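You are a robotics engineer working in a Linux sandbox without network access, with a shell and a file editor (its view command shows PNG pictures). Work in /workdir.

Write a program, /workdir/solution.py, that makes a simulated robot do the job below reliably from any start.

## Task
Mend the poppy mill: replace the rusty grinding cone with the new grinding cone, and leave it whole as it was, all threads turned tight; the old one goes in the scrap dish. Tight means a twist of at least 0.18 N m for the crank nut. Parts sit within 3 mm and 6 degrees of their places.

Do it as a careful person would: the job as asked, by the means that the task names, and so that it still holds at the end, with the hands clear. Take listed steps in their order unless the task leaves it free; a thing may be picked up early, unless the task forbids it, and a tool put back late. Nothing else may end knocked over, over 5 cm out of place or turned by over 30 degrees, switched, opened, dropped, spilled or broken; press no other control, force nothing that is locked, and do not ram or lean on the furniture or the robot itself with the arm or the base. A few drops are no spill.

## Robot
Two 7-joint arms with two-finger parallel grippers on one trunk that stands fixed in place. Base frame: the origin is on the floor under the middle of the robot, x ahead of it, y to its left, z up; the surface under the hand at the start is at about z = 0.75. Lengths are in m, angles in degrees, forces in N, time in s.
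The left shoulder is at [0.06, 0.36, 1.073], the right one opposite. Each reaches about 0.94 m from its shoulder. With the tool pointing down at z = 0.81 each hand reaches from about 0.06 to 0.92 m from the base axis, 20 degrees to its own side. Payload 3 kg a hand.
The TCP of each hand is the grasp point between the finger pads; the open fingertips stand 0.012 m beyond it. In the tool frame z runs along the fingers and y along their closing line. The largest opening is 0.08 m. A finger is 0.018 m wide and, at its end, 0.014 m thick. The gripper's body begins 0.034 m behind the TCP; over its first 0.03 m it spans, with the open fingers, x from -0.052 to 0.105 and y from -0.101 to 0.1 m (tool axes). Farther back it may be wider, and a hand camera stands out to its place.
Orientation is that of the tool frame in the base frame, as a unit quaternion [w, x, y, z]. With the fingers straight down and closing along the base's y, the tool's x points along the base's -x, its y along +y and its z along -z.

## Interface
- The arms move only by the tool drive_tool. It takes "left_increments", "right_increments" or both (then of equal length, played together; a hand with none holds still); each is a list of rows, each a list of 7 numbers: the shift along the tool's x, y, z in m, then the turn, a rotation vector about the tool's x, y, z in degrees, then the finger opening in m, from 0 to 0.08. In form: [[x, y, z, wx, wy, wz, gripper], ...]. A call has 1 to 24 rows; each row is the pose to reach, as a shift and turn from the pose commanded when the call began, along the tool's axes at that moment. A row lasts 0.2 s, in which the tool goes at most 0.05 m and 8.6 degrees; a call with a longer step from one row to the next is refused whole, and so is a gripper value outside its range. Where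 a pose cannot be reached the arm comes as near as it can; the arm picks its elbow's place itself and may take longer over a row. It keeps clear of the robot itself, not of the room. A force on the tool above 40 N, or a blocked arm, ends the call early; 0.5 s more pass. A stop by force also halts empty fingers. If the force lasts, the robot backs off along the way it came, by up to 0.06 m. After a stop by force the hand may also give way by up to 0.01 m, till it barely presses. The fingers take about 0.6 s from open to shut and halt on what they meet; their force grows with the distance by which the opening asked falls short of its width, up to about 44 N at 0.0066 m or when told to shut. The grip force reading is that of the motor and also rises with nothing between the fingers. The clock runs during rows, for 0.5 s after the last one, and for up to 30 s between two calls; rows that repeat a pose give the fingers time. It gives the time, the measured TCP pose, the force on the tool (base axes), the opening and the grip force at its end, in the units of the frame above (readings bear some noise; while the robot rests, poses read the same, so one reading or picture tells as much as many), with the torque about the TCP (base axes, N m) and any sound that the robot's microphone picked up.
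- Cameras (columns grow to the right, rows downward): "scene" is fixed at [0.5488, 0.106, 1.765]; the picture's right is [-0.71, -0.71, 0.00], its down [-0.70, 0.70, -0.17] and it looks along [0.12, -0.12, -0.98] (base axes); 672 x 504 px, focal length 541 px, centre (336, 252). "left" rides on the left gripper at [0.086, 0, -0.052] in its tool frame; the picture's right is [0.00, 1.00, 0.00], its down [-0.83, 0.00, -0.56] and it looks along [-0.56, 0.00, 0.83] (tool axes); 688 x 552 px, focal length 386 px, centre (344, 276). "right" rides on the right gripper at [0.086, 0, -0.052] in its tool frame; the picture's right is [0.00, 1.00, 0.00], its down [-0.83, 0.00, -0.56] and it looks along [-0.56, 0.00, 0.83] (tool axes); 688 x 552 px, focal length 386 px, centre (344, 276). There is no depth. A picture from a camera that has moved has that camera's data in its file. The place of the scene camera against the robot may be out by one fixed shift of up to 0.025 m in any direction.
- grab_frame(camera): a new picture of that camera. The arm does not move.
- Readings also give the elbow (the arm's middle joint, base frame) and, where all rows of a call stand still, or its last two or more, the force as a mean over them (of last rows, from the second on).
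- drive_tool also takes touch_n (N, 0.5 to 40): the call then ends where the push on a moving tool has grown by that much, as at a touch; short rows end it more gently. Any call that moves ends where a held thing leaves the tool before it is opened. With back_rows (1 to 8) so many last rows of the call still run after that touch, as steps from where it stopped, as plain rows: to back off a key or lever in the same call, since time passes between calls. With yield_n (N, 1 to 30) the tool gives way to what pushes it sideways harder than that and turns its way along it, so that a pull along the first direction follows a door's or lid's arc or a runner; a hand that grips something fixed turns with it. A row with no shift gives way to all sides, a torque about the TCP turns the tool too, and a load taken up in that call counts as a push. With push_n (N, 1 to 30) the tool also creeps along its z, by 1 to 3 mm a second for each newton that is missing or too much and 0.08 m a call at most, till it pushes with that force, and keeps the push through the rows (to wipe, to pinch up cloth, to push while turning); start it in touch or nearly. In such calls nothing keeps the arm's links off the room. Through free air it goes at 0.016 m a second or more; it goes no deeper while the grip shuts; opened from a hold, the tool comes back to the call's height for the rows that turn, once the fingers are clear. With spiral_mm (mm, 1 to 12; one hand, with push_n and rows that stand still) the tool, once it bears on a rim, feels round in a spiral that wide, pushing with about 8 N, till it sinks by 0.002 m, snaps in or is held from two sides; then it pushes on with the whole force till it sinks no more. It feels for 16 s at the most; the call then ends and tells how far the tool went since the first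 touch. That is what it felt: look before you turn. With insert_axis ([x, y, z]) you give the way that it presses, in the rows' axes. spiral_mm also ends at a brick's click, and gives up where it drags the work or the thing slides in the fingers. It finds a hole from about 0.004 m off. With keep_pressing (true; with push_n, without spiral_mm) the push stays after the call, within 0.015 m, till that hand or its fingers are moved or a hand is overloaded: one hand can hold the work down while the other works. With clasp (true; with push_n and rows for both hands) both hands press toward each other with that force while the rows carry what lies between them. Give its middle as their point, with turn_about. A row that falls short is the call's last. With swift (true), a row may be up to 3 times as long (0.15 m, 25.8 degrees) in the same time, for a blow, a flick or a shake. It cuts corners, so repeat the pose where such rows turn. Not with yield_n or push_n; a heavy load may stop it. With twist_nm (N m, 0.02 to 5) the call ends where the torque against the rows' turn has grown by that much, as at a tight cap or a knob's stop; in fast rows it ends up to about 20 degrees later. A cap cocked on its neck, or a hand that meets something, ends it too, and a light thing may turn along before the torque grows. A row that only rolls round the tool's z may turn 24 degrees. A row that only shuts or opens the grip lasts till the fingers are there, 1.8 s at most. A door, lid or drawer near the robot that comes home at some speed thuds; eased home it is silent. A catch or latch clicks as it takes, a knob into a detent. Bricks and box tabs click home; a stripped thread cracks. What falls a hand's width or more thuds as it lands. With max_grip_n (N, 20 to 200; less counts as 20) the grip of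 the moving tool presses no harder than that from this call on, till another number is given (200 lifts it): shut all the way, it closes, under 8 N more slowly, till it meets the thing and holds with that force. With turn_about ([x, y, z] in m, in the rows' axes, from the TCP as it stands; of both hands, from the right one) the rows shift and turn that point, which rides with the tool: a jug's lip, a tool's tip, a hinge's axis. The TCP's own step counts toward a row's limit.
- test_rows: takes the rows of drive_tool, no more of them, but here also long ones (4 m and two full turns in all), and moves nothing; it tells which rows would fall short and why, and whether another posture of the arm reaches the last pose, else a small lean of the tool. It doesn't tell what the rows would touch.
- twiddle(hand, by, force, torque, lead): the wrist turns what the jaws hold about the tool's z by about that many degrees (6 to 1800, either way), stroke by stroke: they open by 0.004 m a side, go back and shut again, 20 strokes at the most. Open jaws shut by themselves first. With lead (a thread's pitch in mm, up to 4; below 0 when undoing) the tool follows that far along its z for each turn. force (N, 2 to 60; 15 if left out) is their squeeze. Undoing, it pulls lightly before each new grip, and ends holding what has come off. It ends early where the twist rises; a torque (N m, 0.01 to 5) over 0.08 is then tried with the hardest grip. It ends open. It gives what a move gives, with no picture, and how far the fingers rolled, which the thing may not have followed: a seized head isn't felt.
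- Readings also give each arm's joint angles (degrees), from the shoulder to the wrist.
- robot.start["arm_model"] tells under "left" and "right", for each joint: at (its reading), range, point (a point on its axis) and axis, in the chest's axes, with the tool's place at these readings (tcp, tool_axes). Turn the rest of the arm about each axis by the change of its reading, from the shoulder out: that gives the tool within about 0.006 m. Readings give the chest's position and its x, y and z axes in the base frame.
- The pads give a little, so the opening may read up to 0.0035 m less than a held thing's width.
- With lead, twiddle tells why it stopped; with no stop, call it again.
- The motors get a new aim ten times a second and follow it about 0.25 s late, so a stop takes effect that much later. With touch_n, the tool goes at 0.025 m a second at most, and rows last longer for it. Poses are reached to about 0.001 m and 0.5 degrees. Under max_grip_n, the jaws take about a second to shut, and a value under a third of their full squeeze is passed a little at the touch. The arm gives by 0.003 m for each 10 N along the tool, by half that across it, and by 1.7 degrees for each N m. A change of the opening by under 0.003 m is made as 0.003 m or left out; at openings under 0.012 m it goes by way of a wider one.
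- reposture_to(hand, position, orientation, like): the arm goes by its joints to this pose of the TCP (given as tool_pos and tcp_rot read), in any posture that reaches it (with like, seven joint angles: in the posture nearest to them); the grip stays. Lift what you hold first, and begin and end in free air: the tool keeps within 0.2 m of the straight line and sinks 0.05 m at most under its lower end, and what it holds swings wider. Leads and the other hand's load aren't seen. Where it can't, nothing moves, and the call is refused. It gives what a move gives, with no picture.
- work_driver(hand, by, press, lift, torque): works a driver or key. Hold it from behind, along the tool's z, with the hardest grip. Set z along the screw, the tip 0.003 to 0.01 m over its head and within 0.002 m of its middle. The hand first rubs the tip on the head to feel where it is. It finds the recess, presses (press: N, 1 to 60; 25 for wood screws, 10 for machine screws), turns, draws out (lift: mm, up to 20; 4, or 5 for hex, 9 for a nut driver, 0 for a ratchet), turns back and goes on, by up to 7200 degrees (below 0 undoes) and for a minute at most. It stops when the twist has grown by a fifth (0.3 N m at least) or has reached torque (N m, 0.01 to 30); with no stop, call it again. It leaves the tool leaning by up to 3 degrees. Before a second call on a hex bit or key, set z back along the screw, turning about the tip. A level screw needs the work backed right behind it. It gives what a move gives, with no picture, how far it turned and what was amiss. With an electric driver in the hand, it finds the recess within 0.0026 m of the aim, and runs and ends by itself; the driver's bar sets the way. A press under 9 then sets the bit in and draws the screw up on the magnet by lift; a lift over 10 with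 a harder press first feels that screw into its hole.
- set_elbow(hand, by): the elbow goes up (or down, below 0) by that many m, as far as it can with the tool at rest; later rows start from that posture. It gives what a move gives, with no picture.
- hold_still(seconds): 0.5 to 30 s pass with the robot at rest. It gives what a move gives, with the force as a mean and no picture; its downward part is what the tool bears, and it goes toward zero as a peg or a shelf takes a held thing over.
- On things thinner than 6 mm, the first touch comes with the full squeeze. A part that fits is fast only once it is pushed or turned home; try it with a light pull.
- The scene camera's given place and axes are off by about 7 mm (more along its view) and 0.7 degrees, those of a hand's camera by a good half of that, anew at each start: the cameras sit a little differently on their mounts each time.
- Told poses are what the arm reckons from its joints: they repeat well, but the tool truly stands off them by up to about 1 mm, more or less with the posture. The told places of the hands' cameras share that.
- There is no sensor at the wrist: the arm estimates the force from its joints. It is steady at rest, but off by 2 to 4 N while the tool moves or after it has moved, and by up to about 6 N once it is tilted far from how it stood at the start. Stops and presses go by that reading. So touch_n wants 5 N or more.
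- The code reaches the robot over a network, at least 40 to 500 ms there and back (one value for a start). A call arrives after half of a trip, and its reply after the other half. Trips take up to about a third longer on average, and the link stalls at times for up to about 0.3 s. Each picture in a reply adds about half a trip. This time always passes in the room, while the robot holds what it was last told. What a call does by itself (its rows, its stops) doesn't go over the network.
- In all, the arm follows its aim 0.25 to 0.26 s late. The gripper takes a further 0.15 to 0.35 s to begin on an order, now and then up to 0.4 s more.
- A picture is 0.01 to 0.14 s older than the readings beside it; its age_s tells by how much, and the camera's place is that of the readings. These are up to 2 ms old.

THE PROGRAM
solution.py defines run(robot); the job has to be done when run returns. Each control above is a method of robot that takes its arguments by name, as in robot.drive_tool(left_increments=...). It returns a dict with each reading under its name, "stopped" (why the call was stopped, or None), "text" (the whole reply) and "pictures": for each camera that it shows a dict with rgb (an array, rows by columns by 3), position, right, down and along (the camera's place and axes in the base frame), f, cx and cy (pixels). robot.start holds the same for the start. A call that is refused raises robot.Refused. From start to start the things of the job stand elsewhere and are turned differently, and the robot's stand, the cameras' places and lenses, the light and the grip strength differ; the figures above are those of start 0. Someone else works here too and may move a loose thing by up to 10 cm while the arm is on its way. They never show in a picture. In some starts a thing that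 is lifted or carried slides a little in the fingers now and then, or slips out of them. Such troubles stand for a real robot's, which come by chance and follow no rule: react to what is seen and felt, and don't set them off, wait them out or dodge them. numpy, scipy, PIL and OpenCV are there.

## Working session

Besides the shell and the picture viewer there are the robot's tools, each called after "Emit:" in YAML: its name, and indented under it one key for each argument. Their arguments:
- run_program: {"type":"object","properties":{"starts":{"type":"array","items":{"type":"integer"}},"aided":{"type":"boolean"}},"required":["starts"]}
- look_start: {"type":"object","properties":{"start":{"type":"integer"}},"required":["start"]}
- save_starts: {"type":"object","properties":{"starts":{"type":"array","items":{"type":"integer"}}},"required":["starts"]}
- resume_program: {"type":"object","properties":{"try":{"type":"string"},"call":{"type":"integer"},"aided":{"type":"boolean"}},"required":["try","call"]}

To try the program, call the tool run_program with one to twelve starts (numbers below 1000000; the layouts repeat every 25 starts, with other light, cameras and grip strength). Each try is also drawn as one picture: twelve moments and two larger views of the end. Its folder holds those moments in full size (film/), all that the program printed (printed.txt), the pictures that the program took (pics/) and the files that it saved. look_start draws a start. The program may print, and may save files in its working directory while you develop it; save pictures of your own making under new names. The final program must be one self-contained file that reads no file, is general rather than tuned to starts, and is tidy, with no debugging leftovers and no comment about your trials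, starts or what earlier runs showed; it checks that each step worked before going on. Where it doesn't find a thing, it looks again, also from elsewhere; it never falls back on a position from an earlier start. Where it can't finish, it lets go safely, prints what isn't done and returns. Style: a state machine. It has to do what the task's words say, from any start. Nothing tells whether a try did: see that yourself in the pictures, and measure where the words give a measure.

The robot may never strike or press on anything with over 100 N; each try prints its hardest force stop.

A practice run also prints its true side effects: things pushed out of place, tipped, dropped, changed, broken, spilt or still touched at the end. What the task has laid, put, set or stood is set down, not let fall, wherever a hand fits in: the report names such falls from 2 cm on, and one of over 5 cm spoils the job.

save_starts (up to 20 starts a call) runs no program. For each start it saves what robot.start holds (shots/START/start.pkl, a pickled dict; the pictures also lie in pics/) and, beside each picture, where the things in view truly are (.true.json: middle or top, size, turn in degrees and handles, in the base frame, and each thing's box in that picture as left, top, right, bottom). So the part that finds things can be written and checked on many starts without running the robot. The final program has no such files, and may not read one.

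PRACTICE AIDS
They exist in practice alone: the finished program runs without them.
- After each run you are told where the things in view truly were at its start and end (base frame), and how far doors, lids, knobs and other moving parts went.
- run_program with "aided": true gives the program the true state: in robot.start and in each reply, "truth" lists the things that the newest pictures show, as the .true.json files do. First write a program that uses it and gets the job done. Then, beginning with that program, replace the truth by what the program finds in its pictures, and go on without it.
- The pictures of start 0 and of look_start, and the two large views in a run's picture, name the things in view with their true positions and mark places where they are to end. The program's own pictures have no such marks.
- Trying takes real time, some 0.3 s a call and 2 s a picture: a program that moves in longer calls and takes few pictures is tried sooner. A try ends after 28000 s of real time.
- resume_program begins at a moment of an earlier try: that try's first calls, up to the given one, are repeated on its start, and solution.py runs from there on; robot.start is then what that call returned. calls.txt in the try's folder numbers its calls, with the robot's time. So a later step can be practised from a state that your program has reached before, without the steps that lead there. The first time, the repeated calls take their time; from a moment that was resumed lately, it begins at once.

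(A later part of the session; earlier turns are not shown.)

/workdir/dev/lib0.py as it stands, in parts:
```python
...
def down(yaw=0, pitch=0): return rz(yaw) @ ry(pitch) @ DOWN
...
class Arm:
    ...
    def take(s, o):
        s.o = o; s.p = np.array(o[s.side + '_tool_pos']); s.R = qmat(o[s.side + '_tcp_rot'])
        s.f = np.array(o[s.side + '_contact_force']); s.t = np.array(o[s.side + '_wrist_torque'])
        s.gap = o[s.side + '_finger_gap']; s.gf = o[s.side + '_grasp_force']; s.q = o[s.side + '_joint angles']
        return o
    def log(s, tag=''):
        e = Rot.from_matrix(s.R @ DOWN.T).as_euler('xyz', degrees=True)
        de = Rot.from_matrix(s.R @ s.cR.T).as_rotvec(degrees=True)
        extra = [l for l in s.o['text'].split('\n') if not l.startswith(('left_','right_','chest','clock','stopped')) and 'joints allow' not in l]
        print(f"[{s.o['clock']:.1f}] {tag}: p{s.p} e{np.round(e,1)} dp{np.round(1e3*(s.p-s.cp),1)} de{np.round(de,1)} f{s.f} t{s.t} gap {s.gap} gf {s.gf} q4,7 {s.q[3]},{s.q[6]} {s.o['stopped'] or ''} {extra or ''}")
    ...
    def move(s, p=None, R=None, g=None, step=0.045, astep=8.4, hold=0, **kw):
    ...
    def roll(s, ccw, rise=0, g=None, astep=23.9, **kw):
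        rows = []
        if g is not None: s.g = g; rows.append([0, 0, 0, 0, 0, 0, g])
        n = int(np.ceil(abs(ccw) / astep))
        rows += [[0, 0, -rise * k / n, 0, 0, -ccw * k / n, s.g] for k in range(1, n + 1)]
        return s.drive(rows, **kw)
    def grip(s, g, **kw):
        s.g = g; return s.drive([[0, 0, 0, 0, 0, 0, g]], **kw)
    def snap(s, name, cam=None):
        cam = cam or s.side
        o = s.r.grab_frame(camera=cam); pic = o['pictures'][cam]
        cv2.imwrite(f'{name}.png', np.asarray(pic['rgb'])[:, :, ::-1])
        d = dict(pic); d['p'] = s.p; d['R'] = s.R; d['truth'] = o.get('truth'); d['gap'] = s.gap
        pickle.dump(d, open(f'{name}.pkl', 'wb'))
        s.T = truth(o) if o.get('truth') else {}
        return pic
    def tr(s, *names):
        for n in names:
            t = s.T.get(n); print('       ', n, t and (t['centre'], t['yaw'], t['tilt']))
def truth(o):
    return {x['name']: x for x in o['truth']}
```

Emit:
resume_program:
  try: "006_start0"
  call: 95
  aided: true

```text
start 0: the program ran to its end; ended at 295 s after 67 calls; force stops 1, the hardest at 40 N; side effects: none; picture: runs/007_start0/film.png
truly, at the start (base frame, m): grinding cone middle [0.633, -0.185, 0.784], turned 134.0 degrees; bearing bridge middle [0.765, 0.02, 0.871], turned -90.0 degrees; mill crank middle [0.765, -0.022, 0.897], turned -90.0 degrees; crank nut middle [0.765, 0.02, 0.898], turned -90.0 degrees; rusty grinding cone middle [0.765, 0.02, 0.844], turned -90.0 degrees; dish top [0.71, 0.225, 0.766], turned -90.0 degrees; scrap dish middle [0.71, 0.225, 0.771], turned -90.0 degrees; poppy mill middle [0.765, 0.02, 0.832], turned -90.0 degrees
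truly, at the end (base frame, m): grinding cone middle [0.765, 0.02, 0.844], turned 134.0 degrees; bearing bridge middle [0.735, 0.024, 0.871], turned -89.0 degrees; mill crank middle [0.76, -0.021, 0.896], turned -95.0 degrees; crank nut middle [0.765, 0.02, 0.901], turned -88.0 degrees; rusty grinding cone middle [0.71, 0.226, 0.788], turned -90.0 degrees; dish top [0.71, 0.225, 0.766], turned -90.0 degrees; poppy mill middle [0.765, 0.02, 0.832], turned -90.0 degrees; mill work board middle [0.795, 0.02, 0.756], turned -90.0 degrees; scrap dish middle [0.71, 0.225, 0.771], turned -90.0 degrees; mill leaflet middle [1.085, 0.02, 0.883], turned -90.0 degrees
 -0.7  1. ] de[ 0.4 -0.2 -0.4] f[ 2.3 -1.5 -0.2] t[0.12 0.18 0.11] gap 0.0255 gf 26.5 q4,7 55.9,94.3  ['stops so far: 1, the hardest at 40 N']
[249.4] turn0: p[0.7656 0.0195 0.9119] e[ -0.3   0.3 159.5] dp[ 0.6 -0.5  1.1] de[ 0.2 -0.4 -0.5] f[ 4.9 -1.3  0.5] t[-0.06 -0.15  0.01] gap 0.0255 gf 22.1 q4,7 55.3,-163.5  ['stops so far: 1, the hardest at 40 N']
        crank nut ([0.765, 0.02, 0.905], -88.0, 0)
[253.9] ret: p[0.7641 0.0198 0.9112] e[-0.1 -0.1 70. ] dp[-0.9 -0.2  0.4] de[ 0.1 -0.1  0. ] f[-1.3 -0.2 -1.3] t[ 0.   -0.07 -0.05] gap 0.0376 gf 0.1 q4,7 56.2,93.4  ['stops so far: 1, the hardest at 40 N']
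[260.2] turn1: p[0.7651 0.0199 0.9107] e[ -0.2   0.3 159.5] dp[ 0.1 -0.1  0.9] de[ 0.1 -0.4 -0.5] f[ 8.1 -1.1 -1. ] t[-0.28  0.02  0.05] gap 0.0255 gf 17.1 q4,7 55.5,-164.0  ['stops so far: 1, the hardest at 40 N']
        crank nut ([0.765, 0.02, 0.904], 2.0, 0)
[265.0] ret: p[0.7646 0.0198 0.9102] e[ 0.  -0.2 70.2] dp[-0.4 -0.2  0.4] de[ 0.2 -0.   0.2] f[-0.8  0.1 -0.8] t[-0.17 -0.17 -0.09] gap 0.0376 gf 0.0 q4,7 56.2,93.1  ['stops so far: 1, the hardest at 40 N']
[269.3] turn2: p[0.7647 0.0196 0.9093] e[ -0.3   0.2 159.4] dp[-0.3 -0.4  0.4] de[ 0.2 -0.3 -0.6] f[ 1.3  3.3 -0.3] t[-0.16 -0.13 -0.02] gap 0.0255 gf 16.5 q4,7 55.7,-164.4  ['stops so far: 1, the hardest at 40 N']
        crank nut ([0.765, 0.02, 0.903], 92.0, 0)
[273.2] ret: p[0.7643 0.0192 0.9091] e[ 0.1 -0.2 70. ] dp[-0.7 -0.8  0.2] de[0.3 0.  0. ] f[-1.5 -0.8 -1.9] t[-0.06 -0.01 -0.12] gap 0.0376 gf 0.1 q4,7 56.1,92.7  ['stops so far: 1, the hardest at 40 N']
[279.3] turn3: p[0.7654 0.0191 0.9084] e[ -0.2   0.3 159.4] dp[ 0.4 -0.9  0.5] de[ 0.1 -0.4 -0.6] f[ 5.5  0.2 -0.6] t[-0.16  0.04 -0.02] gap 0.0255 gf 17.2 q4,7 55.4,-164.6  ['stops so far: 1, the hardest at 40 N']
        crank nut ([0.765, 0.02, 0.902], -178.0, 0)
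[283.7] ret: p[0.7641 0.0201 0.9085] e[-0.1 -0.2 70. ] dp[-0.9  0.1  0.6] de[ 0.1 -0.2  0. ] f[-3.2 -1.6 -1.3] t[ 0.09 -0.45 -0.18] gap 0.0376 gf 0.0 q4,7 57.1,92.4  ['stops so far: 1, the hardest at 40 N']
[289.8] turn4: p[0.7647 0.0197 0.9077] e[ -0.2   0.3 159.4] dp[-0.3 -0.3  0.7] de[ 0.1 -0.4 -0.6] f[ 4.  -2.3 -1.8] t[-0.15  0.06 -0.09] gap 0.0255 gf 17.5 q4,7 56.0,-164.6  ['stops so far: 1, the hardest at 40 N']
        crank nut ([0.765, 0.02, 0.901], -88.0, 0)
[294.5] ret: p[0.7647 0.02   0.9077] e[ 0.1 -0.1 70.3] dp[-0.3 -0.   0.7] de[0.1 0.1 0.3] f[-1.9  0.7 -0.4] t[-0.3  -0.24  0.02] gap 0.0376 gf 0.0 q4,7 56.0,92.5  ['stops so far: 1, the hardest at 40 N']
```

```bash
cd /workdir; cut -c1-260 $(ls -d runs/* | tail -1)/printed.txt | head -n 32
```

```text
[174.4] at cone: p[ 0.6318 -0.1844  0.8096] e[ 0.3 -0.2 -0.5] dp[-1.2  0.6  0.1] de[ 0.3 -0.2 -0.5] f[-0.6 -0.8 -0.3] t[-0.08  0.01 -0.01] gap 0.0445 gf 0.1 q4,7 50.5,45.7  ['stops so far: 1, the hardest at 40 N']
[177.0] grip: p[ 0.6315 -0.1843  0.8082] e[ 0.3 -0.2 -0.6] dp[-1.5  0.7 -1.3] de[ 0.3 -0.2 -0.6] f[-0.6 -0.7 -0.9] t[-0.04 -0.05  0.05] gap 0.0175 gf 26.7 q4,7 50.5,45.7  ['stops so far: 1, the hardest at 40 N']
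[180.8] over: p[0.7642 0.0193 0.957 ] e[ 0.2 -0.1 -0.1] dp[-0.8 -0.7  0. ] de[ 0.2 -0.1 -0.1] f[ 0.  -1.4 -0.2] t[ 0.14  0.07 -0.13] gap 0.0175 gf 26.2 q4,7 53.2,27.3  ['stops so far: 1, the hardest at 40 N']
        grinding cone ([0.766, 0.02, 0.933], 134.0, 0)
[184.1] in: p[0.7647 0.0196 0.9348] e[ 0.3 -0.2 -0.1] dp[-0.3 -0.4 -0.2] de[ 0.3 -0.2 -0.1] f[ 0.2 -1.  -1.3] t[ 0.09  0.03 -0.04] gap 0.0175 gf 26.6 q4,7 54.9,27.4  ['stops so far: 1, the hardest at 40 N']
        grinding cone ([0.766, 0.02, 0.911], 134.0, 0)
[188.5] in: p[0.7644 0.0201 0.8683] e[ 0.3 -0.2 -0.1] dp[-0.6  0.1  0.3] de[ 0.3 -0.2 -0.1] f[-1.2  0.2 -0.3] t[-0.04 -0.03 -0.04] gap 0.0175 gf 26.5 q4,7 57.2,27.6  ['stops so far: 1, the hardest at 40 N']
        grinding cone ([0.766, 0.02, 0.911], 134.0, 0)
        grinding cone ([0.765, 0.02, 0.844], 134.0, 0)
[196.8] at bridge: p[0.4605 0.1015 0.7632] e[ -0.    0.5 -90.5] dp[ 0.5  1.5 -0.3] de[ 0.5 -0.  -0.5] f[-1.9  0.8 -1.2] t[-0.16 -0.08 -0.12] gap 0.0445 gf 0.0 q4,7 138.5,-40.4  ['stops so far: 1, the hardest at 40 N']
[199.2] grip: p[0.4607 0.1019 0.7628] e[  0.1   0.4 -90.5] dp[ 0.7  1.9 -0.7] de[ 0.4 -0.1 -0.5] f[-2.1  1.  -0.9] t[-0.12 -0.16 -0.14] gap 0.0217 gf 26.1 q4,7 138.5,-40.4  ['stops so far: 1, the hardest at 40 N']
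[204.2] over: p[0.7639 0.0189 0.9225] e[  0.1   0.2 -90.4] dp[-1.1 -1.1  0.5] de[ 0.2 -0.1 -0.4] f[-1.7  0.1 -3.1] t[-0.06 -0.17 -0.08] gap 0.0217 gf 25.9 q4,7 55.5,-58.7  ['stops so far: 1, the hardest at 40 N']
        bearing bridge ([0.764, 0.017, 0.914], -90.0, 0)
[206.4] in: p[0.764  0.0189 0.9146] e[  0.1   0.2 -90.4] dp[-1.  -1.1  0. ] de[ 0.2 -0.1 -0.4] f[-1.3 -0.2 -1. ] t[-0.02 -0.18  0.  ] gap 0.0217 gf 25.8 q4,7 55.7,-58.7 stopped in row 6 (left hand): the force on the tool changed by as much as was asked; the co
        bearing bridge ([0.765, 0.017, 0.907], -90.0, 0)
        bearing bridge ([0.764, 0.015, 0.905], -89.0, 23)
[215.2] at hub: p[0.5028 0.282  0.7651] e[  0.2   0.2 -90.5] dp[1.8 1.  0.6] de[ 0.2 -0.2 -0.5] f[-1.5  1.7 -0.1] t[-0.3  -0.24  0.  ] gap 0.0448 gf 0.0 q4,7 144.1,-66.5  ['stops so far: 1, the hardest at 40 N']
[217.5] grip: p[0.5026 0.2818 0.7643] e[  0.2   0.2 -90.4] dp[ 1.6  0.8 -0.2] de[ 0.2 -0.2 -0.4] f[-1.4  1.4 -0.7] t[-0.26 -0.1  -0.19] gap 0.0217 gf 26.1 q4,7 144.1,-66.4  ['stops so far: 1, the hardest at 40 N']
[223.5] over: p[0.7643 0.0204 0.9221] e[  0.2   0.3 -90.4] dp[-0.7  0.4 -0.9] de[ 0.3 -0.2 -0.4] f[-2.   0.1 -0.4] t[-0.04 -0.11  0.03] gap 0.0217 gf 25.9 q4,7 55.8,-58.4  ['stops so far: 1, the hardest at 40 N']
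        mill crank ([0.763, -0.022, 0.929], -92.0, 0)
[225.7] in: p[0.7644 0.0196 0.9153] e[  0.2   0.3 -90.4] dp[-0.6 -0.4  0. ] de[ 0.3 -0.2 -0.4] f[-1.5 -0.3  0.5] t[ 0.11 -0.21 -0.13] gap 0.0217 gf 25.8 q4,7 55.7,-58.3 stopped in row 5 (left hand): the force on the tool changed by as much as was asked; the co
        mill crank ([0.763, -0.023, 0.92], -92.0, 3)
        mill crank ([0.762, -0.023, 0.905], -94.0, 7)
[235.3] at nut: p[0.5585 0.1013 0.7651] e[ 0.3 -0.2 -0.3] dp[-0.5  1.3  0.6] de[ 0.3 -0.2 -0.3] f[-1.3 -0.4 -1.6] t[ 0.05 -0.18  0.11] gap 0.0445 gf 0.0 q4,7 122.5,32.5  ['stops so far: 1, the hardest at 40 N']
[237.7] grip: p[0.5585 0.1014 0.7651] e[ 0.3 -0.1 -0.3] dp[-0.5  1.4  0.6] de[ 0.3 -0.1 -0.3] f[-1.5 -0.3 -1.5] t[ 0.02 -0.2   0.12] gap 0.0255 gf 26.4 q4,7 122.5,32.5  ['stops so far: 1, the hardest at 40 N']
[241.7] over: p[0.7645 0.0197 0.9306] e[-0.1 -0.5 69.6] dp[-0.5 -0.3  0.6] de[ 0.5 -0.2 -0.4] f[-2.6 -1.4 -0.4] t[ 0.13 -0.05 -0.04] gap 0.0255 gf 26.4 q4,7 55.5,94.3  ['stops so far: 1, the hardest at 40 N']
        crank nut ([0.765, 0.02, 0.924], -177.0, 1)
[244.9] in: p[0.7649 0.0193 0.9127] e[-0.  -0.4 69.6] dp[-0.1 -0.7  0. ] de[ 0.4 -0.2 -0.4] f[ 2.2 -1.6 -0.3] t[0.13 0.16 0.09] gap 0.0255 gf 26.6 q4,7 55.9,94.3 stopped in row 11 (left hand): the force on the tool changed by as much as was asked; the commande
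        crank nut ([0.765, 0.02, 0.906], -177.0, 0)
[246.1] press: p[0.7649 0.0193 0.9127] e[-0.  -0.4 69.6] dp[-0.1 -0.7  1. ] de[ 0.4 -0.2 -0.4] f[ 2.3 -1.5 -0.2] t[0.12 0.18 0.11] gap 0.0255 gf 26.5 q4,7 55.9,94.3  ['stops so far: 1, the hardest at 40 N']
[249.4] turn0: p[0.7656 0.0195 0.9119] e[ -0.3   0.3 159.5] dp[ 0.6 -0.5  1.1] de[ 0.2 -0.4 -0.5] f[ 4.9 -1.3  0.5] t[-0.06 -0.15  0.01] gap 0.0255 gf 22.1 q4,7 55.3,-163.5  ['stops so far: 1, the hardest at 40 N']
        crank nut ([0.765, 0.02, 0.905], -88.0, 0)
```

```bash
cd /workdir; cat > dev/e6.py <<'E'
def run(robot):
    a = Arm(robot, 'left'); T = truth(robot.start)
    x, y, _ = T['crank nut']['centre']
    a.move([x-.02, y, 0.97], down(-30)); a.move([x, y, 0.95], down(-60), g=0.042); a.log('over')
    a.move([x, y, 0.904], step=0.015); a.log('at nut')
    a.grip(0, max_grip_n=30); a.log('grip')
    for k in range(4):
        a.roll(1.5); a.log('undo'); 
    a.roll(84, 0.0003); a.log('undo'); a.snap('t0'); a.tr('crank nut')
    a.roll(-50, -0.0002); a.log('do');  a.snap('t0'); a.tr('crank nut')
    a.roll(-60, -0.0002, astep=3, twist_nm=0.25); a.log('do'); a.snap('t1'); a.tr('crank nut')
    for k in range(14):
        a.roll(-2.5); a.log('do'); 
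        if k % 2: a.snap('t2'); a.tr('crank nut', 'poppy mill')
    a.grip(0.04); a.log('open')
    a.grip(0, max_grip_n=200); a.log('grip')
    for k in range(10):
        a.roll(-3); a.log('do')
        if k % 2: a.snap('t2'); a.tr('crank nut', 'poppy mill')
    a.grip(0.04); a.log('open'); a.grip(0)
    a.move(a.cp + [0, 0.003, 0], step=0.001); a.log('push'); a.snap('t2'); a.tr('crank nut', 'poppy mill')
    a.grip(0.04); a.log('open')
E
cat dev/lib0.py dev/e6.py > solution.py
```

```text
(no output)
```

Emit:
run_program:
  starts: [0]
  aided: true

```text
start 0: the program ran to its end; ended at 56 s after 57 calls; force stops 0; side effects: none; picture: runs/008_start0/film.png
truly, at the start (base frame, m): grinding cone middle [0.633, -0.185, 0.784], turned 134.0 degrees; bearing bridge middle [0.765, 0.02, 0.871], turned -90.0 degrees; mill crank middle [0.765, -0.022, 0.897], turned -90.0 degrees; crank nut middle [0.765, 0.02, 0.898], turned -90.0 degrees; rusty grinding cone middle [0.765, 0.02, 0.844], turned -90.0 degrees; dish top [0.71, 0.225, 0.766], turned -90.0 degrees; scrap dish middle [0.71, 0.225, 0.771], turned -90.0 degrees; poppy mill middle [0.765, 0.02, 0.832], turned -90.0 degrees
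truly, at the end (base frame, m): grinding cone middle [0.633, -0.185, 0.784], turned 134.0 degrees; bearing bridge middle [0.765, 0.02, 0.871], turned -90.0 degrees; mill crank middle [0.765, -0.022, 0.897], turned -90.0 degrees; crank nut middle [0.765, 0.02, 0.898], turned -119.0 degrees; rusty grinding cone middle [0.765, 0.02, 0.844], turned -90.0 degrees; dish top [0.71, 0.225, 0.766], turned -90.0 degrees; poppy mill middle [0.765, 0.02, 0.832], turned -90.0 degrees; mill work board middle [0.795, 0.02, 0.756], turned -90.0 degrees; scrap dish middle [0.71, 0.225, 0.771], turned -90.0 degrees; mill leaflet middle [1.085, 0.02, 0.883], turned -90.0 degrees
 
        crank nut ([0.765, 0.02, 0.898], -117.0, 0)
        poppy mill ([0.765, 0.02, 0.832], -90.0, 0)
[41.6] do: p[0.7644 0.0187 0.9042] e[   0.1    0.1 -108. ] dp[-0.6 -0.1 -0.1] de[0.  0.1 1.3] f[-2.2 -0.2 -0.3] t[0.15 0.17 0.43] gap 0.0266 gf 43.6 q4,7 55.7,-74.8  
[42.5] do: p[0.7644 0.0188 0.9043] e[   0.1    0.1 -111.2] dp[-0.6  0.   0. ] de[0.  0.1 1.1] f[-1.1 -0.7 -1.4] t[-0.26 -0.33  0.45] gap 0.027 gf 44.0 q4,7 55.7,-77.8  
        crank nut ([0.765, 0.02, 0.898], -118.0, 0)
        poppy mill ([0.765, 0.02, 0.832], -90.0, 0)
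[43.8] do: p[0.7644 0.0189 0.9043] e[   0.1    0.1 -114.3] dp[-0.6  0.1  0. ] de[0.  0.1 0.9] f[-1.3 -0.1 -2.1] t[0.07 0.03 0.51] gap 0.027 gf 44.3 q4,7 55.7,-80.8  
[44.7] do: p[0.7643 0.0187 0.9043] e[   0.     0.3 -117.3] dp[-0.7 -0.1  0. ] de[0.2 0.  0.9] f[-3.7  0.3 -1.7] t[-0.17 -0.75  0.17] gap 0.027 gf 43.8 q4,7 55.7,-83.7  
        crank nut ([0.765, 0.02, 0.898], -118.0, 0)
        poppy mill ([0.765, 0.02, 0.832], -90.0, 0)
[45.9] do: p[0.7645 0.0191 0.9043] e[   0.     0.3 -120.7] dp[-0.5  0.3  0. ] de[0.2 0.  0.6] f[-8.7  4.7  1. ] t[-0.05  0.    0.28] gap 0.027 gf 44.0 q4,7 55.6,-86.9  
[46.8] do: p[0.7641 0.0185 0.9043] e[   0.     0.3 -123.5] dp[-0.9 -0.3  0. ] de[0.2 0.  0.7] f[-7.2  1.6 -2.1] t[-0.05 -0.34  0.24] gap 0.027 gf 44.0 q4,7 55.7,-89.6  
        crank nut ([0.765, 0.02, 0.898], -119.0, 0)
        poppy mill ([0.765, 0.02, 0.832], -90.0, 0)
[48.0] do: p[0.7645 0.0191 0.9043] e[  -0.1    0.2 -126.8] dp[-0.5  0.3  0. ] de[0.1 0.1 0.5] f[-8.7  2.5 -0.3] t[-0.21 -0.51 -0.01] gap 0.027 gf 44.0 q4,7 55.6,-92.8  
[49.1] do: p[0.7641 0.0187 0.9043] e[  -0.     0.3 -129.9] dp[-0.9 -0.1  0. ] de[ 0.2 -0.   0.3] f[-4.8 -1.6 -1.3] t[-0.1  -0.35  0.  ] gap 0.0266 gf 43.4 q4,7 55.9,-95.7  
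        crank nut ([0.765, 0.02, 0.898], -119.0, 0)
        poppy mill ([0.765, 0.02, 0.832], -90.0, 0)
[51.6] open: p[0.7642 0.0188 0.9044] e[  -0.     0.3 -130.2] dp[-0.8  0.   0.1] de[ 0.2 -0.   0. ] f[-2.7 -0.4 -1.2] t[-0.08 -0.3  -0.14] gap 0.0395 gf 0.0 q4,7 55.9,-95.9  
[54.2] push: p[0.7642 0.0188 0.9044] e[   0.     0.1 -130.5] dp[-0.8 -3.   0.1] de[ 0.   0.1 -0.2] f[-5.2 -4.2  0. ] t[-0.04 -0.12 -0.21] gap 0.0266 gf 44.4 q4,7 55.8,-96.2  
        crank nut ([0.765, 0.02, 0.898], -119.0, 0)
        poppy mill ([0.765, 0.02, 0.832], -90.0, 0)
[56.3] open: p[0.7642 0.0188 0.9044] e[  -0.1    0.2 -130.5] dp[-0.8 -3.   0.1] de[ 0.1  0.1 -0.2] f[-2.6 -0.4 -1.1] t[-0.08 -0.3  -0.13] gap 0.0407 gf 0.0 q4,7 55.8,-96.2
```

```bash
cd /workdir; sed -e 's/p\[[^]]*\] e/e/' -e 's/q4,7 [^ ]*//' $(ls -d runs/* | tail -1)/printed.txt | cut -c1-230 | head -n 48
```

```text
[4.0] over: e[ -0.    0.3 -60.3] dp[-0.2 -0.2  0.4] de[ 0.2  0.1 -0.3] f[-1.5  0.3 -1.8] t[ 0.   -0.14  0.02] gap 0.0422 gf 0.0   
[5.5] at nut: e[  0.1  -0.1 -60. ] dp[-0.3 -0.2 -0.1] de[-0.1 -0.1 -0. ] f[-2.  -0.4  0.4] t[-0.17 -0.17  0.08] gap 0.0422 gf 0.1   
[8.1] grip: e[  0.1  -0.1 -60.1] dp[-0.3 -0.3  0. ] de[-0.1 -0.1 -0.1] f[-2.1 -0.5  0.2] t[-0.18 -0.15  0.02] gap 0.0262 gf 25.8   
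[9.0] undo: e[  0.1  -0.1 -58.8] dp[-0.3 -0.3  0. ] de[-0.1 -0.1 -0.3] f[-4.4 -1.7  0.1] t[ 0.02 -0.14 -0.24] gap 0.0262 gf 26.4   
[9.9] undo: e[  0.1   0.1 -57.4] dp[-0.3 -0.3  0. ] de[ 0.1 -0.1 -0.4] f[-4.7 -2.4 -0.4] t[ 0.08 -0.22 -0.12] gap 0.0262 gf 26.3   
[10.8] undo: e[  0.2  -0.  -55.9] dp[-0.2 -0.3  0. ] de[ 0.  -0.2 -0.4] f[-4.9 -1.9 -0.6] t[ 0.   -0.14 -0.1 ] gap 0.0262 gf 26.6   
[11.7] undo: e[  0.1   0.1 -54.4] dp[-0.2 -0.3  0. ] de[ 0.1 -0.1 -0.4] f[-3.9 -2.8 -1.2] t[-0.07 -0.08 -0.13] gap 0.0262 gf 26.2   
[13.2] undo: e[ 0.   0.1 30.1] dp[-0.3 -0.6 -0.1] de[-0.   0.1  0.1] f[-3.8 -0.6 -0.6] t[-0.43 -0.03  0.01] gap 0.0262 gf 25.7   
        crank nut ([0.765, 0.02, 0.898], 1.0, 0)
[15.3] do: e[  0.3   0.1 -19.9] dp[ 0.8 -0.9  0. ] de[ 0.3 -0.1  0.1] f[ 2.  -2.9 -2.3] t[ 0.05 -0.22 -0.01] gap 0.0255 gf 26.0   
        crank nut ([0.765, 0.02, 0.898], -43.0, 0)
[20.1] do: e[  0.2  -0.  -65.3] dp[0. 0. 0.] de[0. 0. 0.] f[-3.   0.3  0.4] t[-0.35 -0.16 -0.12] gap 0.0255 gf 26.1  stopped in row 16 (left hand): the torque grew by the amount asked; the commanded pose is now the measured one 
        crank nut ([0.765, 0.02, 0.898], -88.0, 0)
[21.3] do: e[  0.2  -0.1 -67.2] dp[0. 0. 0.] de[-0.1 -0.1  0.6] f[-2.3  0.8  0.5] t[-0.14 -0.07  0.14] gap 0.0255 gf 26.3   
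[22.2] do: e[  0.1  -0.1 -69.9] dp[0. 0. 0.] de[-0.1  0.1  0.4] f[-3.2  1.5  0.1] t[-0.03 -0.36  0.08] gap 0.0255 gf 26.1   
        crank nut ([0.765, 0.02, 0.898], -93.0, 0)
        poppy mill ([0.765, 0.02, 0.832], -90.0, 0)
[23.5] do: e[  0.1  -0.1 -71.9] dp[-0.1  0.   0. ] de[-0.1  0.1  0.8] f[-3.6  1.6  0.7] t[-0.41 -0.07  0.33] gap 0.0255 gf 26.5   
[24.4] do: e[ -0.   -0.2 -74.6] dp[-0.1  0.   0. ] de[-0.2  0.1  0.6] f[-2.   0.1  0. ] t[-0.4  -0.23  0.18] gap 0.0255 gf 26.3   
        crank nut ([0.765, 0.02, 0.898], -97.0, 0)
        poppy mill ([0.765, 0.02, 0.832], -90.0, 0)
[25.8] do: e[  0.2  -0.  -77.2] dp[-0.2  0.   0. ] de[-0.  -0.   0.5] f[-1.2  0.9 -0.2] t[-0.16 -0.06  0.25] gap 0.0255 gf 26.0   
[26.7] do: e[  0.2  -0.  -79.7] dp[-0.2  0.   0. ] de[-0.  -0.   0.6] f[-2.1  1.6 -0.2] t[-0.17 -0.09  0.44] gap 0.0255 gf 26.2   
        crank nut ([0.765, 0.02, 0.898], -102.0, 0)
        poppy mill ([0.765, 0.02, 0.832], -90.0, 0)
[27.9] do: e[  0.2  -0.  -81.9] dp[-0.2  0.   0. ] de[-0.  -0.   0.9] f[-3.4  1.2  0.1] t[-0.21 -0.31  0.2 ] gap 0.0255 gf 26.2   
[28.8] do: e[ -0.   -0.2 -84.3] dp[-0.2  0.   0. ] de[-0.2  0.2  0.9] f[-2.6  0.8 -0.4] t[ 0.05 -0.01  0.33] gap 0.0255 gf 26.2   
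        crank nut ([0.765, 0.02, 0.898], -106.0, 0)
        poppy mill ([0.765, 0.02, 0.832], -90.0, 0)
[30.0] do: e[ -0.   -0.2 -86.9] dp[-0.3  0.   0. ] de[-0.2  0.2  0.8] f[-0.7 -0.9 -1.1] t[-0.31 -0.25  0.42] gap 0.0255 gf 25.9   
[31.0] do: e[ -0.   -0.2 -89.2] dp[-0.3  0.   0. ] de[-0.2  0.2  1.1] f[-1.9  0.6 -1. ] t[-0.11 -0.03  0.49] gap 0.0255 gf 26.2   
        crank nut ([0.765, 0.02, 0.898], -111.0, 0)
        poppy mill ([0.765, 0.02, 0.832], -90.0, 0)
[32.2] do: e[  0.1   0.1 -91.6] dp[-0.4  0.   0. ] de[0.  0.1 1.1] f[-1.1 -0.1 -1.1] t[ 0.13 -0.01  0.59] gap 0.0255 gf 26.4   
[33.1] do: e[  0.    0.  -94.4] dp[-0.4 -0.1  0. ] de[-0.   0.2  0.9] f[-2.4  0.8 -0.6] t[-0.34 -0.27  0.48] gap 0.0258 gf 27.6   
        crank nut ([0.765, 0.02, 0.898], -113.0, 0)
        poppy mill ([0.765, 0.02, 0.832], -90.0, 0)
[34.4] do: e[  0.    0.  -96.8] dp[-0.4 -0.1  0. ] de[-0.   0.2  0.9] f[-1.2 -1.1 -0.2] t[-0.19 -0.09  0.53] gap 0.0262 gf 29.1   
[35.9] do: e[  -0.     0.2 -100. ] dp[-0.5  0.   0. ] de[0.1 0.1 0.3] f[-3.   0.3 -0.1] t[ 0.02 -0.4   0.26] gap 0.0266 gf 26.6   
        crank nut ([0.765, 0.02, 0.898], -114.0, 0)
        poppy mill ([0.765, 0.02, 0.832], -90.0, 0)
[37.5] open: e[  -0.     0.2 -100. ] dp[-0.5  0.   0. ] de[0.1 0.1 0.3] f[-2.1  0.  -0.8] t[-0.03 -0.28 -0.02] gap 0.0395 gf 0.1   
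[38.6] grip: e[  -0.     0.2 -100. ] dp[-0.5  0.   0. ] de[0.1 0.1 0.3] f[-4.1  2.   1.4] t[-0.1  -0.31 -0.06] gap 0.0262 gf 44.3   
[39.5] do: e[  -0.     0.2 -101.9] dp[-0.5  0.   0. ] de[0.1 0.1 1.3] f[-1.5 -0.9 -1. ] t[-0.05 -0.34  0.49] gap 0.0262 gf 44.3   
[40.4] do: e[   0.1    0.1 -105.1] dp[-0.5  0.   0. ] de[0.  0.1 1.1] f[-4.   0.9  2.2] t[-0.04 -0.04  0.61] gap 0.0266 gf 43.8   
        crank nut ([0.765, 0.02, 0.898], -117.0, 0)
        poppy mill ([0.765, 0.02, 0.832], -90.0, 0)
[41.6] do: e[   0.1    0.1 -108. ] dp[-0.6 -0.1 -0.1] de[0.  0.1 1.3] f[-2.2 -0.2 -0.3] t[0.15 0.17 0.43] gap 0.0266 gf 43.6   
```

```bash
cd /workdir; cat > dev/e7.py <<'E'
def both(a, b, pa, pb):
    rows = {}
    n = int(np.ceil(max(np.linalg.norm(pa - a.cp), np.linalg.norm(pb - b.cp)) / 0.045))
    for arm, p in ((a, pa), (b, pb)):
        d = arm.cR.T @ (p - arm.cp); arm.cp = p
        rows[arm.side + '_increments'] = [[float(v) for v in d * k / n] + [0, 0, 0, arm.g] for k in range(1, n + 1)]
    o = a.r.drive_tool(**rows); a.take(o); b.take(o)
SH = {'left': np.array([0.06, 0.36]), 'right': np.array([0.06, -0.36])}
def run(robot):
    L = Arm(robot, 'left'); R = Arm(robot, 'right'); T = truth(robot.start)
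    both(L, R, np.array([0.40, 0.46, 1.08]), np.array([0.40, -0.46, 1.08]))
    L.snap('s0', 'scene'); T.update(L.T); L.tr('grinding cone', 'scrap dish')
    x, y, _ = T['crank nut']['centre']
    a = L if y > 0 else R
    a.move([x - .06, y, 0.99], down(0), g=0.045); a.snap('m0'); a.log('m0')
    a.move([x, y, 0.945]); a.snap('m1'); a.log('m1')
    a.roll(80); a.snap('m2'); a.roll(-180); a.snap('m3'); a.roll(-100); a.snap('m4'); a.log('m4'); a.roll(200)
    a.tr('grinding cone', 'scrap dish')
    if a is L:
        c = np.array(T['grinding cone']['centre'])
        if np.linalg.norm(c[:2] - SH['left']) > 0.785:
            both(L, R, np.array([0.45, 0.40, 1.05]), np.array([c[0] - 0.02, c[1], 1.0])); a = R
    c = np.array(T['grinding cone']['centre'])
    a.move([c[0] - 0.03, c[1], 0.95], g=0.045); a.snap('k0'); a.tr('grinding cone')
    for k in range(3):
        c = np.array(a.T['grinding cone']['centre'])
        yaw = 0 if abs(c[0] - x) > 0.11 or abs(c[1] - y) > 0.2 else -90
        a.move([c[0], c[1], 0.95], down(yaw)); a.move([c[0], c[1], 0.85]); a.snap(f'k1{k}'); a.tr('grinding cone')
        if np.linalg.norm(np.array(a.T['grinding cone']['centre']) - c) < 0.002: break
    a.move([c[0], c[1], c[2] + 0.0255], step=0.02, touch_n=8); a.log('at cone'); a.grip(0, max_grip_n=30); a.log('grip'); a.snap('k2'); a.tr('grinding cone')
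    a.move([c[0], c[1], 0.96]); a.log('lift'); a.snap('k3'); a.tr('grinding cone')
    a.move([x - 0.25, y, 0.96], down(0)); a.log('carry'); a.snap('k4'); a.tr('grinding cone')
    a.move([x - 0.25, y, 0.81]); a.log('low'); a.snap('k5'); a.tr('grinding cone')
    a.move([x - 0.25, y, 0.79], step=0.003, touch_n=6); a.log('down')
    a.grip(0.045); a.move(a.cp + [0, 0, 0.05]); a.snap('k6'); a.tr('grinding cone', 'scrap dish'); a.snap('s1', 'scene')
E
cat dev/lib0.py dev/e7.py > solution.py
```

```text
(no output)
```

Emit:
run_program:
  starts: [1,2,3,4,5,6,7,8,9,10,19,20]
  aided: true

```text
start 1: the program ran to its end; ended at 47 s after 32 calls; force stops 0; side effects: none; picture: runs/009_start1/film.png
truly, at the start (base frame, m): grinding cone middle [0.695, -0.246, 0.784], turned -116.0 degrees; bearing bridge middle [0.765, -0.08, 0.871], turned -90.0 degrees; mill crank middle [0.765, -0.122, 0.897], turned -90.0 degrees; crank nut middle [0.765, -0.08, 0.898], turned -90.0 degrees; rusty grinding cone middle [0.765, -0.08, 0.844], turned -90.0 degrees; dish top [0.71, 0.125, 0.766], turned -90.0 degrees; scrap dish middle [0.71, 0.125, 0.771], turned -90.0 degrees; poppy mill middle [0.765, -0.08, 0.832], turned -90.0 degrees; mill work board middle [0.795, -0.08, 0.756], turned -90.0 degrees
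truly, at the end (base frame, m): grinding cone middle [0.516, -0.08, 0.772], turned -23.0 degrees; bearing bridge middle [0.765, -0.08, 0.871], turned -90.0 degrees; mill crank middle [0.765, -0.122, 0.897], turned -90.0 degrees; crank nut middle [0.765, -0.08, 0.898], turned -90.0 degrees; rusty grinding cone middle [0.765, -0.08, 0.844], turned -90.0 degrees; dish top [0.71, 0.125, 0.766], turned -90.0 degrees; poppy mill middle [0.765, -0.08, 0.832], turned -90.0 degrees; scrap dish middle [0.71, 0.125, 0.771], turned -90.0 degrees; mill work board middle [0.795, -0.08, 0.756], turned -90.0 degrees
        grinding cone ([0.695, -0.246, 0.784], -116.0, 0)
        scrap dish None
[6.7] m0: p[ 0.7054 -0.0816  0.9907] e[0. 0. 0.] dp[ 0.4 -1.6  0.7] de[0. 0. 0.] f[-1.3  1.2 -0.3] t[-0.19 -0.2   0.34] gap 0.045 gf 0.0 q4,7 85.6,26.2  
[9.0] m1: p[ 0.7655 -0.0802  0.9454] e[0. 0. 0.] dp[ 0.5 -0.2  0.4] de[0. 0. 0.] f[-0.6  0.   0.9] t[-0.09  0.07  0.07] gap 0.045 gf 0.0 q4,7 67.1,24.4  
[16.5] m4: p[ 0.7648 -0.0796  0.9454] e[  -0.1    0.1 -121.9] dp[0. 0. 0.] de[0. 0. 0.] f[-1.3 -0.2 -0.8] t[-0.12 -0.05 -0.03] gap 0.045 gf 0.1 q4,7 62.6,118.7  ['right hand out of reach, approached as far as the arm can: row 2 (row 2: joint 7 at its end (1 is at the shoulder); short by 0.0 m and 18.0 degrees)']
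        grinding cone ([0.695, -0.246, 0.784], -116.0, 0)
        scrap dish ([0.71, 0.125, 0.771], -90.0, 0)
        grinding cone ([0.695, -0.246, 0.784], -116.0, 0)
        grinding cone ([0.695, -0.246, 0.784], -116.0, 0)
[30.9] at cone: p[ 0.6953 -0.2467  0.8101] e[ -0.1  -0.2 -90. ] dp[ 0.3 -0.7  0.6] de[-0.2  0.1 -0. ] f[-2.2  0.8 -0.4] t[-0.14 -0.15  0.09] gap 0.045 gf 0.1 q4,7 98.9,61.4  
[33.0] grip: p[ 0.6953 -0.2465  0.8102] e[ -0.1  -0.2 -90. ] dp[ 0.3 -0.5  0.7] de[-0.2  0.1 -0. ] f[-2.   1.  -0.5] t[-0.16 -0.11  0.09] gap 0.0164 gf 27.2 q4,7 98.9,61.5  
        grinding cone ([0.696, -0.246, 0.784], -113.0, 0)
[35.7] lift: p[ 0.6951 -0.2463  0.9598] e[ -0.1  -0.2 -90. ] dp[ 0.1 -0.3 -0.2] de[-0.2  0.1 -0. ] f[ 0.   0.8 -0.5] t[-0.05  0.01  0.23] gap 0.0164 gf 27.2 q4,7 98.2,63.2  
        grinding cone ([0.695, -0.246, 0.934], -113.0, 0)
[39.1] carry: p[ 0.5158 -0.081   0.9591] e[ 0.  -0.1 -0.1] dp[ 0.8 -1.  -0.9] de[ 0.  -0.1 -0.1] f[-0.7  0.6 -1.2] t[-0.11 -0.15 -0.01] gap 0.0161 gf 25.9 q4,7 123.1,-11.2  
        grinding cone ([0.516, -0.08, 0.928], -23.0, 0)
[41.2] low: p[ 0.5158 -0.0806  0.8089] e[ 0.1 -0.1 -0.2] dp[ 0.8 -0.6 -1.1] de[ 0.1 -0.1 -0.2] f[-1.4  2.4 -0.7] t[-0.44 -0.19  0.12] gap 0.0161 gf 26.3 q4,7 123.3,-15.0  
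        grinding cone ([0.516, -0.08, 0.778], -23.0, 0)
[43.3] down: p[ 0.5155 -0.0803  0.8027] e[ 0.1  0.  -0.2] dp[ 0.5 -0.3  0. ] de[ 0.1 -0.  -0.2] f[0.  0.  0.5] t[-0.21 -0.12  0.12] gap 0.0161 gf 26.0 q4,7 123.0,-15.0 stopped in row 4 (right hand): the force on the tool changed by as much as was asked; the commanded pose now lies on the row's line, as far along as the tool got 
        grinding cone ([0.516, -0.08, 0.772], -23.0, 0)
        scrap dish ([0.71, 0.125, 0.771], -90.0, 0)

start 2: the program ran to its end; ended at 38 s after 33 calls; force stops 0; side effects: none; picture: runs/009_start2/film.png
truly, at the start (base frame, m): grinding cone middle [0.696, -0.208, 0.784], turned 126.0 degrees; bearing bridge middle [0.765, 0.02, 0.871], turned -90.0 degrees; mill crank middle [0.765, -0.021, 0.897], turned -90.0 degrees; crank nut middle [0.765, 0.02, 0.898], turned -90.0 degrees; rusty grinding cone middle [0.765, 0.02, 0.844], turned -90.0 degrees; dish top [0.71, 0.225, 0.766], turned -90.0 degrees; scrap dish middle [0.71, 0.225, 0.771], turned -90.0 degrees; poppy mill middle [0.765, 0.02, 0.832], turned -90.0 degrees
truly, at the end (base frame, m): grinding cone middle [0.514, 0.02, 0.772], turned 126.0 degrees; bearing bridge middle [0.765, 0.02, 0.871], turned -90.0 degrees; mill crank middle [0.765, -0.021, 0.897], turned -90.0 degrees; crank nut middle [0.765, 0.02, 0.898], turned -90.0 degrees; rusty grinding cone middle [0.765, 0.02, 0.844], turned -90.0 degrees; dish top [0.71, 0.225, 0.766], turned -90.0 degrees; poppy mill middle [0.765, 0.02, 0.832], turned -90.0 degrees; scrap dish middle [0.71, 0.225, 0.771], turned -90.0 degrees; mill work board middle [0.795, 0.02, 0.756], turned -90.0 degrees
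        grinding cone ([0.696, -0.208, 0.784], 126.0, 0)
        scrap dish None
[5.7] m0: p[0.7043 0.0196 0.9895] e[0.  0.  0.1] dp[-0.7 -0.4 -0.5] de[-0.   0.   0.1] f[ 0.  -0.9  0.5] t[-0.06 -0.03 -0.06] gap 0.0448 gf 0.1 q4,7 76.8,31.3  
[6.9] m1: p[0.7643 0.02   0.9456] e[-0.1  0.   0.1] dp[-0.7  0.   0.6] de[-0.1  0.   0.1] f[-1.2 -1.5  1.1] t[ 0.12 -0.06 -0.1 ] gap 0.0448 gf 0.0 q4,7 54.4,28.5  
[12.7] m4: p[0.7647 0.0203 0.9443] e[  0.   -0.1 159.6] dp[-0.3  0.3 -0.7] de[ 0.   0.1 -0.4] f[-1.1  1.2  1.3] t[-0.4  -0.15 -0.03] gap 0.0448 gf 0.0 q4,7 53.3,-164.2  
        grinding cone ([0.696, -0.208, 0.784], 126.0, 0)
        scrap dish ([0.71, 0.225, 0.771], -90.0, 0)
        grinding cone ([0.696, -0.208, 0.784], 126.0, 0)
        grinding cone ([0.696, -0.208, 0.784], 126.0, 0)
[25.6] at cone: p[ 0.6962 -0.2075  0.8095] e[ 0.  -0.1  0. ] dp[0.2 0.5 0. ] de[ 0.  -0.1  0. ] f[-1.  -1.  -0.3] t[ 0.26 -0.04  0.05] gap 0.0448 gf 0.0 q4,7 102.7,14.6  
[27.6] grip: p[ 0.6963 -0.2076  0.8093] e[ 0.  -0.1  0. ] dp[ 0.3  0.4 -0.2] de[ 0.  -0.1  0. ] f[-0.6 -0.8 -0.6] t[ 0.28 -0.01  0.03] gap 0.0175 gf 30.5 q4,7 102.7,14.6  
        grinding cone ([0.696, -0.208, 0.784], 126.0, 0)
[29.2] lift: p[ 0.6958 -0.2077  0.9599] e[0. 0. 0.] dp[-0.2  0.3 -0.1] de[0. 0. 0.] f[-0.9 -0.2 -2.7] t[ 0.07 -0.04 -0.06] gap 0.0175 gf 30.2 q4,7 101.4,14.2  
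        grinding cone ([0.696, -0.207, 0.935], 126.0, 0)
[31.5] carry: p[0.5146 0.0199 0.9601] e[ 0.1 -0.   0.1] dp[-0.4 -0.1  0.1] de[0.1 0.  0.1] f[ 1.9 -2.  -1.4] t[ 0.33  0.14 -0.01] gap 0.0175 gf 31.1 q4,7 116.2,42.4  
        grinding cone ([0.514, 0.02, 0.935], 126.0, 0)
[33.1] low: p[0.5143 0.0207 0.8101] e[ 0.2 -0.   0.1] dp[-0.7  0.7  0.1] de[0.2 0.  0.1] f[-1.4 -1.5 -0.9] t[ 0.4  -0.02  0.12] gap 0.0175 gf 30.8 q4,7 117.4,45.3  
        grinding cone ([0.514, 0.021, 0.785], 126.0, 0)
[35.2] down: p[0.5149 0.0204 0.7973] e[ 0.1 -0.   0.1] dp[-0.1  0.4  0. ] de[0.1 0.  0.1] f[ 0.  -0.5 -1.2] t[ 0.21 -0.12  0.03] gap 0.0175 gf 30.3 q4,7 117.0,45.5 stopped in row 7 (right hand): the force on the tool changed by as much as was asked; the commanded pose now lies on the row's line, as far along as the tool got 
        grinding cone ([0.514, 0.02, 0.772], 126.0, 0)
        scrap dish ([0.71, 0.225, 0.771], -90.0, 0)

start 3: the program ran to its end; ended at 37 s after 32 calls; force stops 0; side effects: none; picture: runs/009_start3/film.png
truly, at the start (base frame, m): grinding cone middle [0.638, -0.216, 0.784], turned 93.0 degrees; bearing bridge middle [0.765, -0.08, 0.871], turned -90.0 degrees; mill crank middle [0.765, -0.121, 0.897], turned -90.0 degrees; crank nut middle [0.765, -0.08, 0.898], turned -90.0 degrees; rusty grinding cone middle [0.765, -0.08, 0.844], turned -90.0 degrees; dish top [0.71, 0.125, 0.766], turned -90.0 degrees; scrap dish middle [0.71, 0.125, 0.771], turned -90.0 degrees; poppy mill middle [0.765, -0.08, 0.832], turned -90.0 degrees
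truly, at the end (base frame, m): grinding cone middle [0.588, -0.162, 0.772], turned 99.0 degrees; bearing bridge middle [0.765, -0.08, 0.871], turned -90.0 degrees; mill crank middle [0.765, -0.121, 0.897], turned -90.0 degrees; crank nut middle [0.765, -0.08, 0.898], turned -90.0 degrees; rusty grinding cone middle [0.765, -0.08, 0.844], turned -90.0 degrees; dish top [0.71, 0.125, 0.766], turned -90.0 degrees; poppy mill middle [0.765, -0.08, 0.832], turned -90.0 degrees; mill work board middle [0.795, -0.08, 0.756], turned -90.0 degrees; scrap dish middle [0.71, 0.125, 0.771], turned -90.0 degrees
        grinding cone ([0.638, -0.216, 0.784], 93.0, 0)
        scrap dish None
[5.6] m0: p[ 0.7052 -0.0792  0.9902] e[-0.2  0.2 -0. ] dp[0.2 0.8 0.2] de[-0.2  0.2  0. ] f[-1.3  0.  -0.1] t[-0.04 -0.32  0.03] gap 0.045 gf 0.1 q4,7 85.0,27.3  
[7.0] m1: p[ 0.7647 -0.0797  0.9461] e[0.  0.2 0. ] dp[-0.3  0.3  1.1] de[0.  0.2 0. ] f[-1.5  1.3  0.6] t[-0.12 -0.16 -0.08] gap 0.045 gf 0.1 q4,7 66.7,25.1  
[13.8] m4: p[ 0.7647 -0.0792  0.9455] e[   0.1   -0.1 -121.8] dp[0. 0. 0.] de[0. 0. 0.] f[-2.5 -0.2  0.8] t[-0.06 -0.21 -0.28] gap 0.045 gf 0.1 q4,7 62.7,118.8  ['right hand out of reach, approached as far as the arm can: row 2 (row 2: joint 7 at its end (1 is at the shoulder); short by 0.0 m and 18.0 degrees)']
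        grinding cone ([0.638, -0.216, 0.784], 93.0, 0)
        scrap dish ([0.71, 0.125, 0.771], -90.0, 0)
        grinding cone ([0.638, -0.216, 0.784], 93.0, 0)
        grinding cone ([0.638, -0.216, 0.784], 93.0, 0)
[24.9] at cone: p[ 0.638  -0.2163  0.8091] e[0.  0.  0.1] dp[ 0.  -0.3 -0.4] de[-0.  -0.   0.1] f[-0.2  0.2  0.4] t[-0.12 -0.09  0.06] gap 0.045 gf 0.1 q4,7 110.4,-29.1  
[26.8] grip: p[ 0.6379 -0.2163  0.8091] e[0.  0.1 0. ] dp[-0.1 -0.3 -0.4] de[-0.   0.1  0. ] f[-0.9  0.2 -0.3] t[-0.16 -0.18 -0.01] gap 0.0175 gf 26.8 q4,7 110.4,-28.9  
        grinding cone ([0.638, -0.215, 0.784], 93.0, 0)
[28.5] lift: p[ 0.6376 -0.2162  0.9603] e[0.  0.1 0. ] dp[-0.4 -0.2  0.3] de[-0.   0.1  0. ] f[-0.5  1.1 -3.4] t[-0.23 -0.1   0.03] gap 0.0175 gf 26.8 q4,7 109.8,-26.9  
        grinding cone ([0.637, -0.216, 0.935], 93.0, 0)
[30.2] carry: p[ 0.5557 -0.1243  0.9597] e[ 0.   0.  -0.1] dp[0. 0. 0.] de[0. 0. 0.] f[-1.6 -0.5 -1. ] t[-0.05 -0.14 -0.19] gap 0.0 gf 27.1 q4,7 119.6,-18.5 stopped in row 4 (right hand): the held thing left the tool; the commanded pose is now the measured one ['heard: thud']
        grinding cone ([0.588, -0.162, 0.772], 99.0, 0)
[32.0] low: p[ 0.5153 -0.0807  0.8094] e[-0.   0.1 -0.2] dp[ 0.3 -0.7 -0.6] de[ 0.   0.1 -0.1] f[-1.7  0.4  0.2] t[-0.1  -0.17 -0.2 ] gap 0.0 gf 26.7 q4,7 123.1,-15.5  
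        grinding cone ([0.588, -0.162, 0.772], 99.0, 0)
[34.3] down: p[ 0.5156 -0.0807  0.7905] e[-0.   0.1 -0.2] dp[ 0.6 -0.7  0.5] de[ 0.   0.1 -0.1] f[-1.3  0.7 -1.4] t[-0.02 -0.16 -0.17] gap 0.0 gf 26.7 q4,7 122.5,-15.7  
        grinding cone ([0.588, -0.162, 0.772], 99.0, 0)
        scrap dish ([0.71, 0.125, 0.771], -90.0, 0)

start 4: the program ran to its end; ended at 41 s after 32 calls; force stops 0; side effects: none; picture: runs/009_start4/film.png
truly, at the start (base frame, m): grinding cone middle [0.705, -0.199, 0.784], turned 165.0 degrees; bearing bridge middle [0.765, -0.08, 0.871], turned -90.0 degrees; mill crank middle [0.765, -0.122, 0.897], turned -90.0 degrees; crank nut middle [0.765, -0.08, 0.898], turned -90.0 degrees; rusty grinding cone middle [0.765, -0.08, 0.844], turned -90.0 degrees; dish top [0.71, 0.125, 0.766], turned -90.0 degrees; poppy mill middle [0.765, -0.08, 0.832], turned -90.0 degrees; scrap dish middle [0.71, 0.125, 0.771], turned -90.0 degrees
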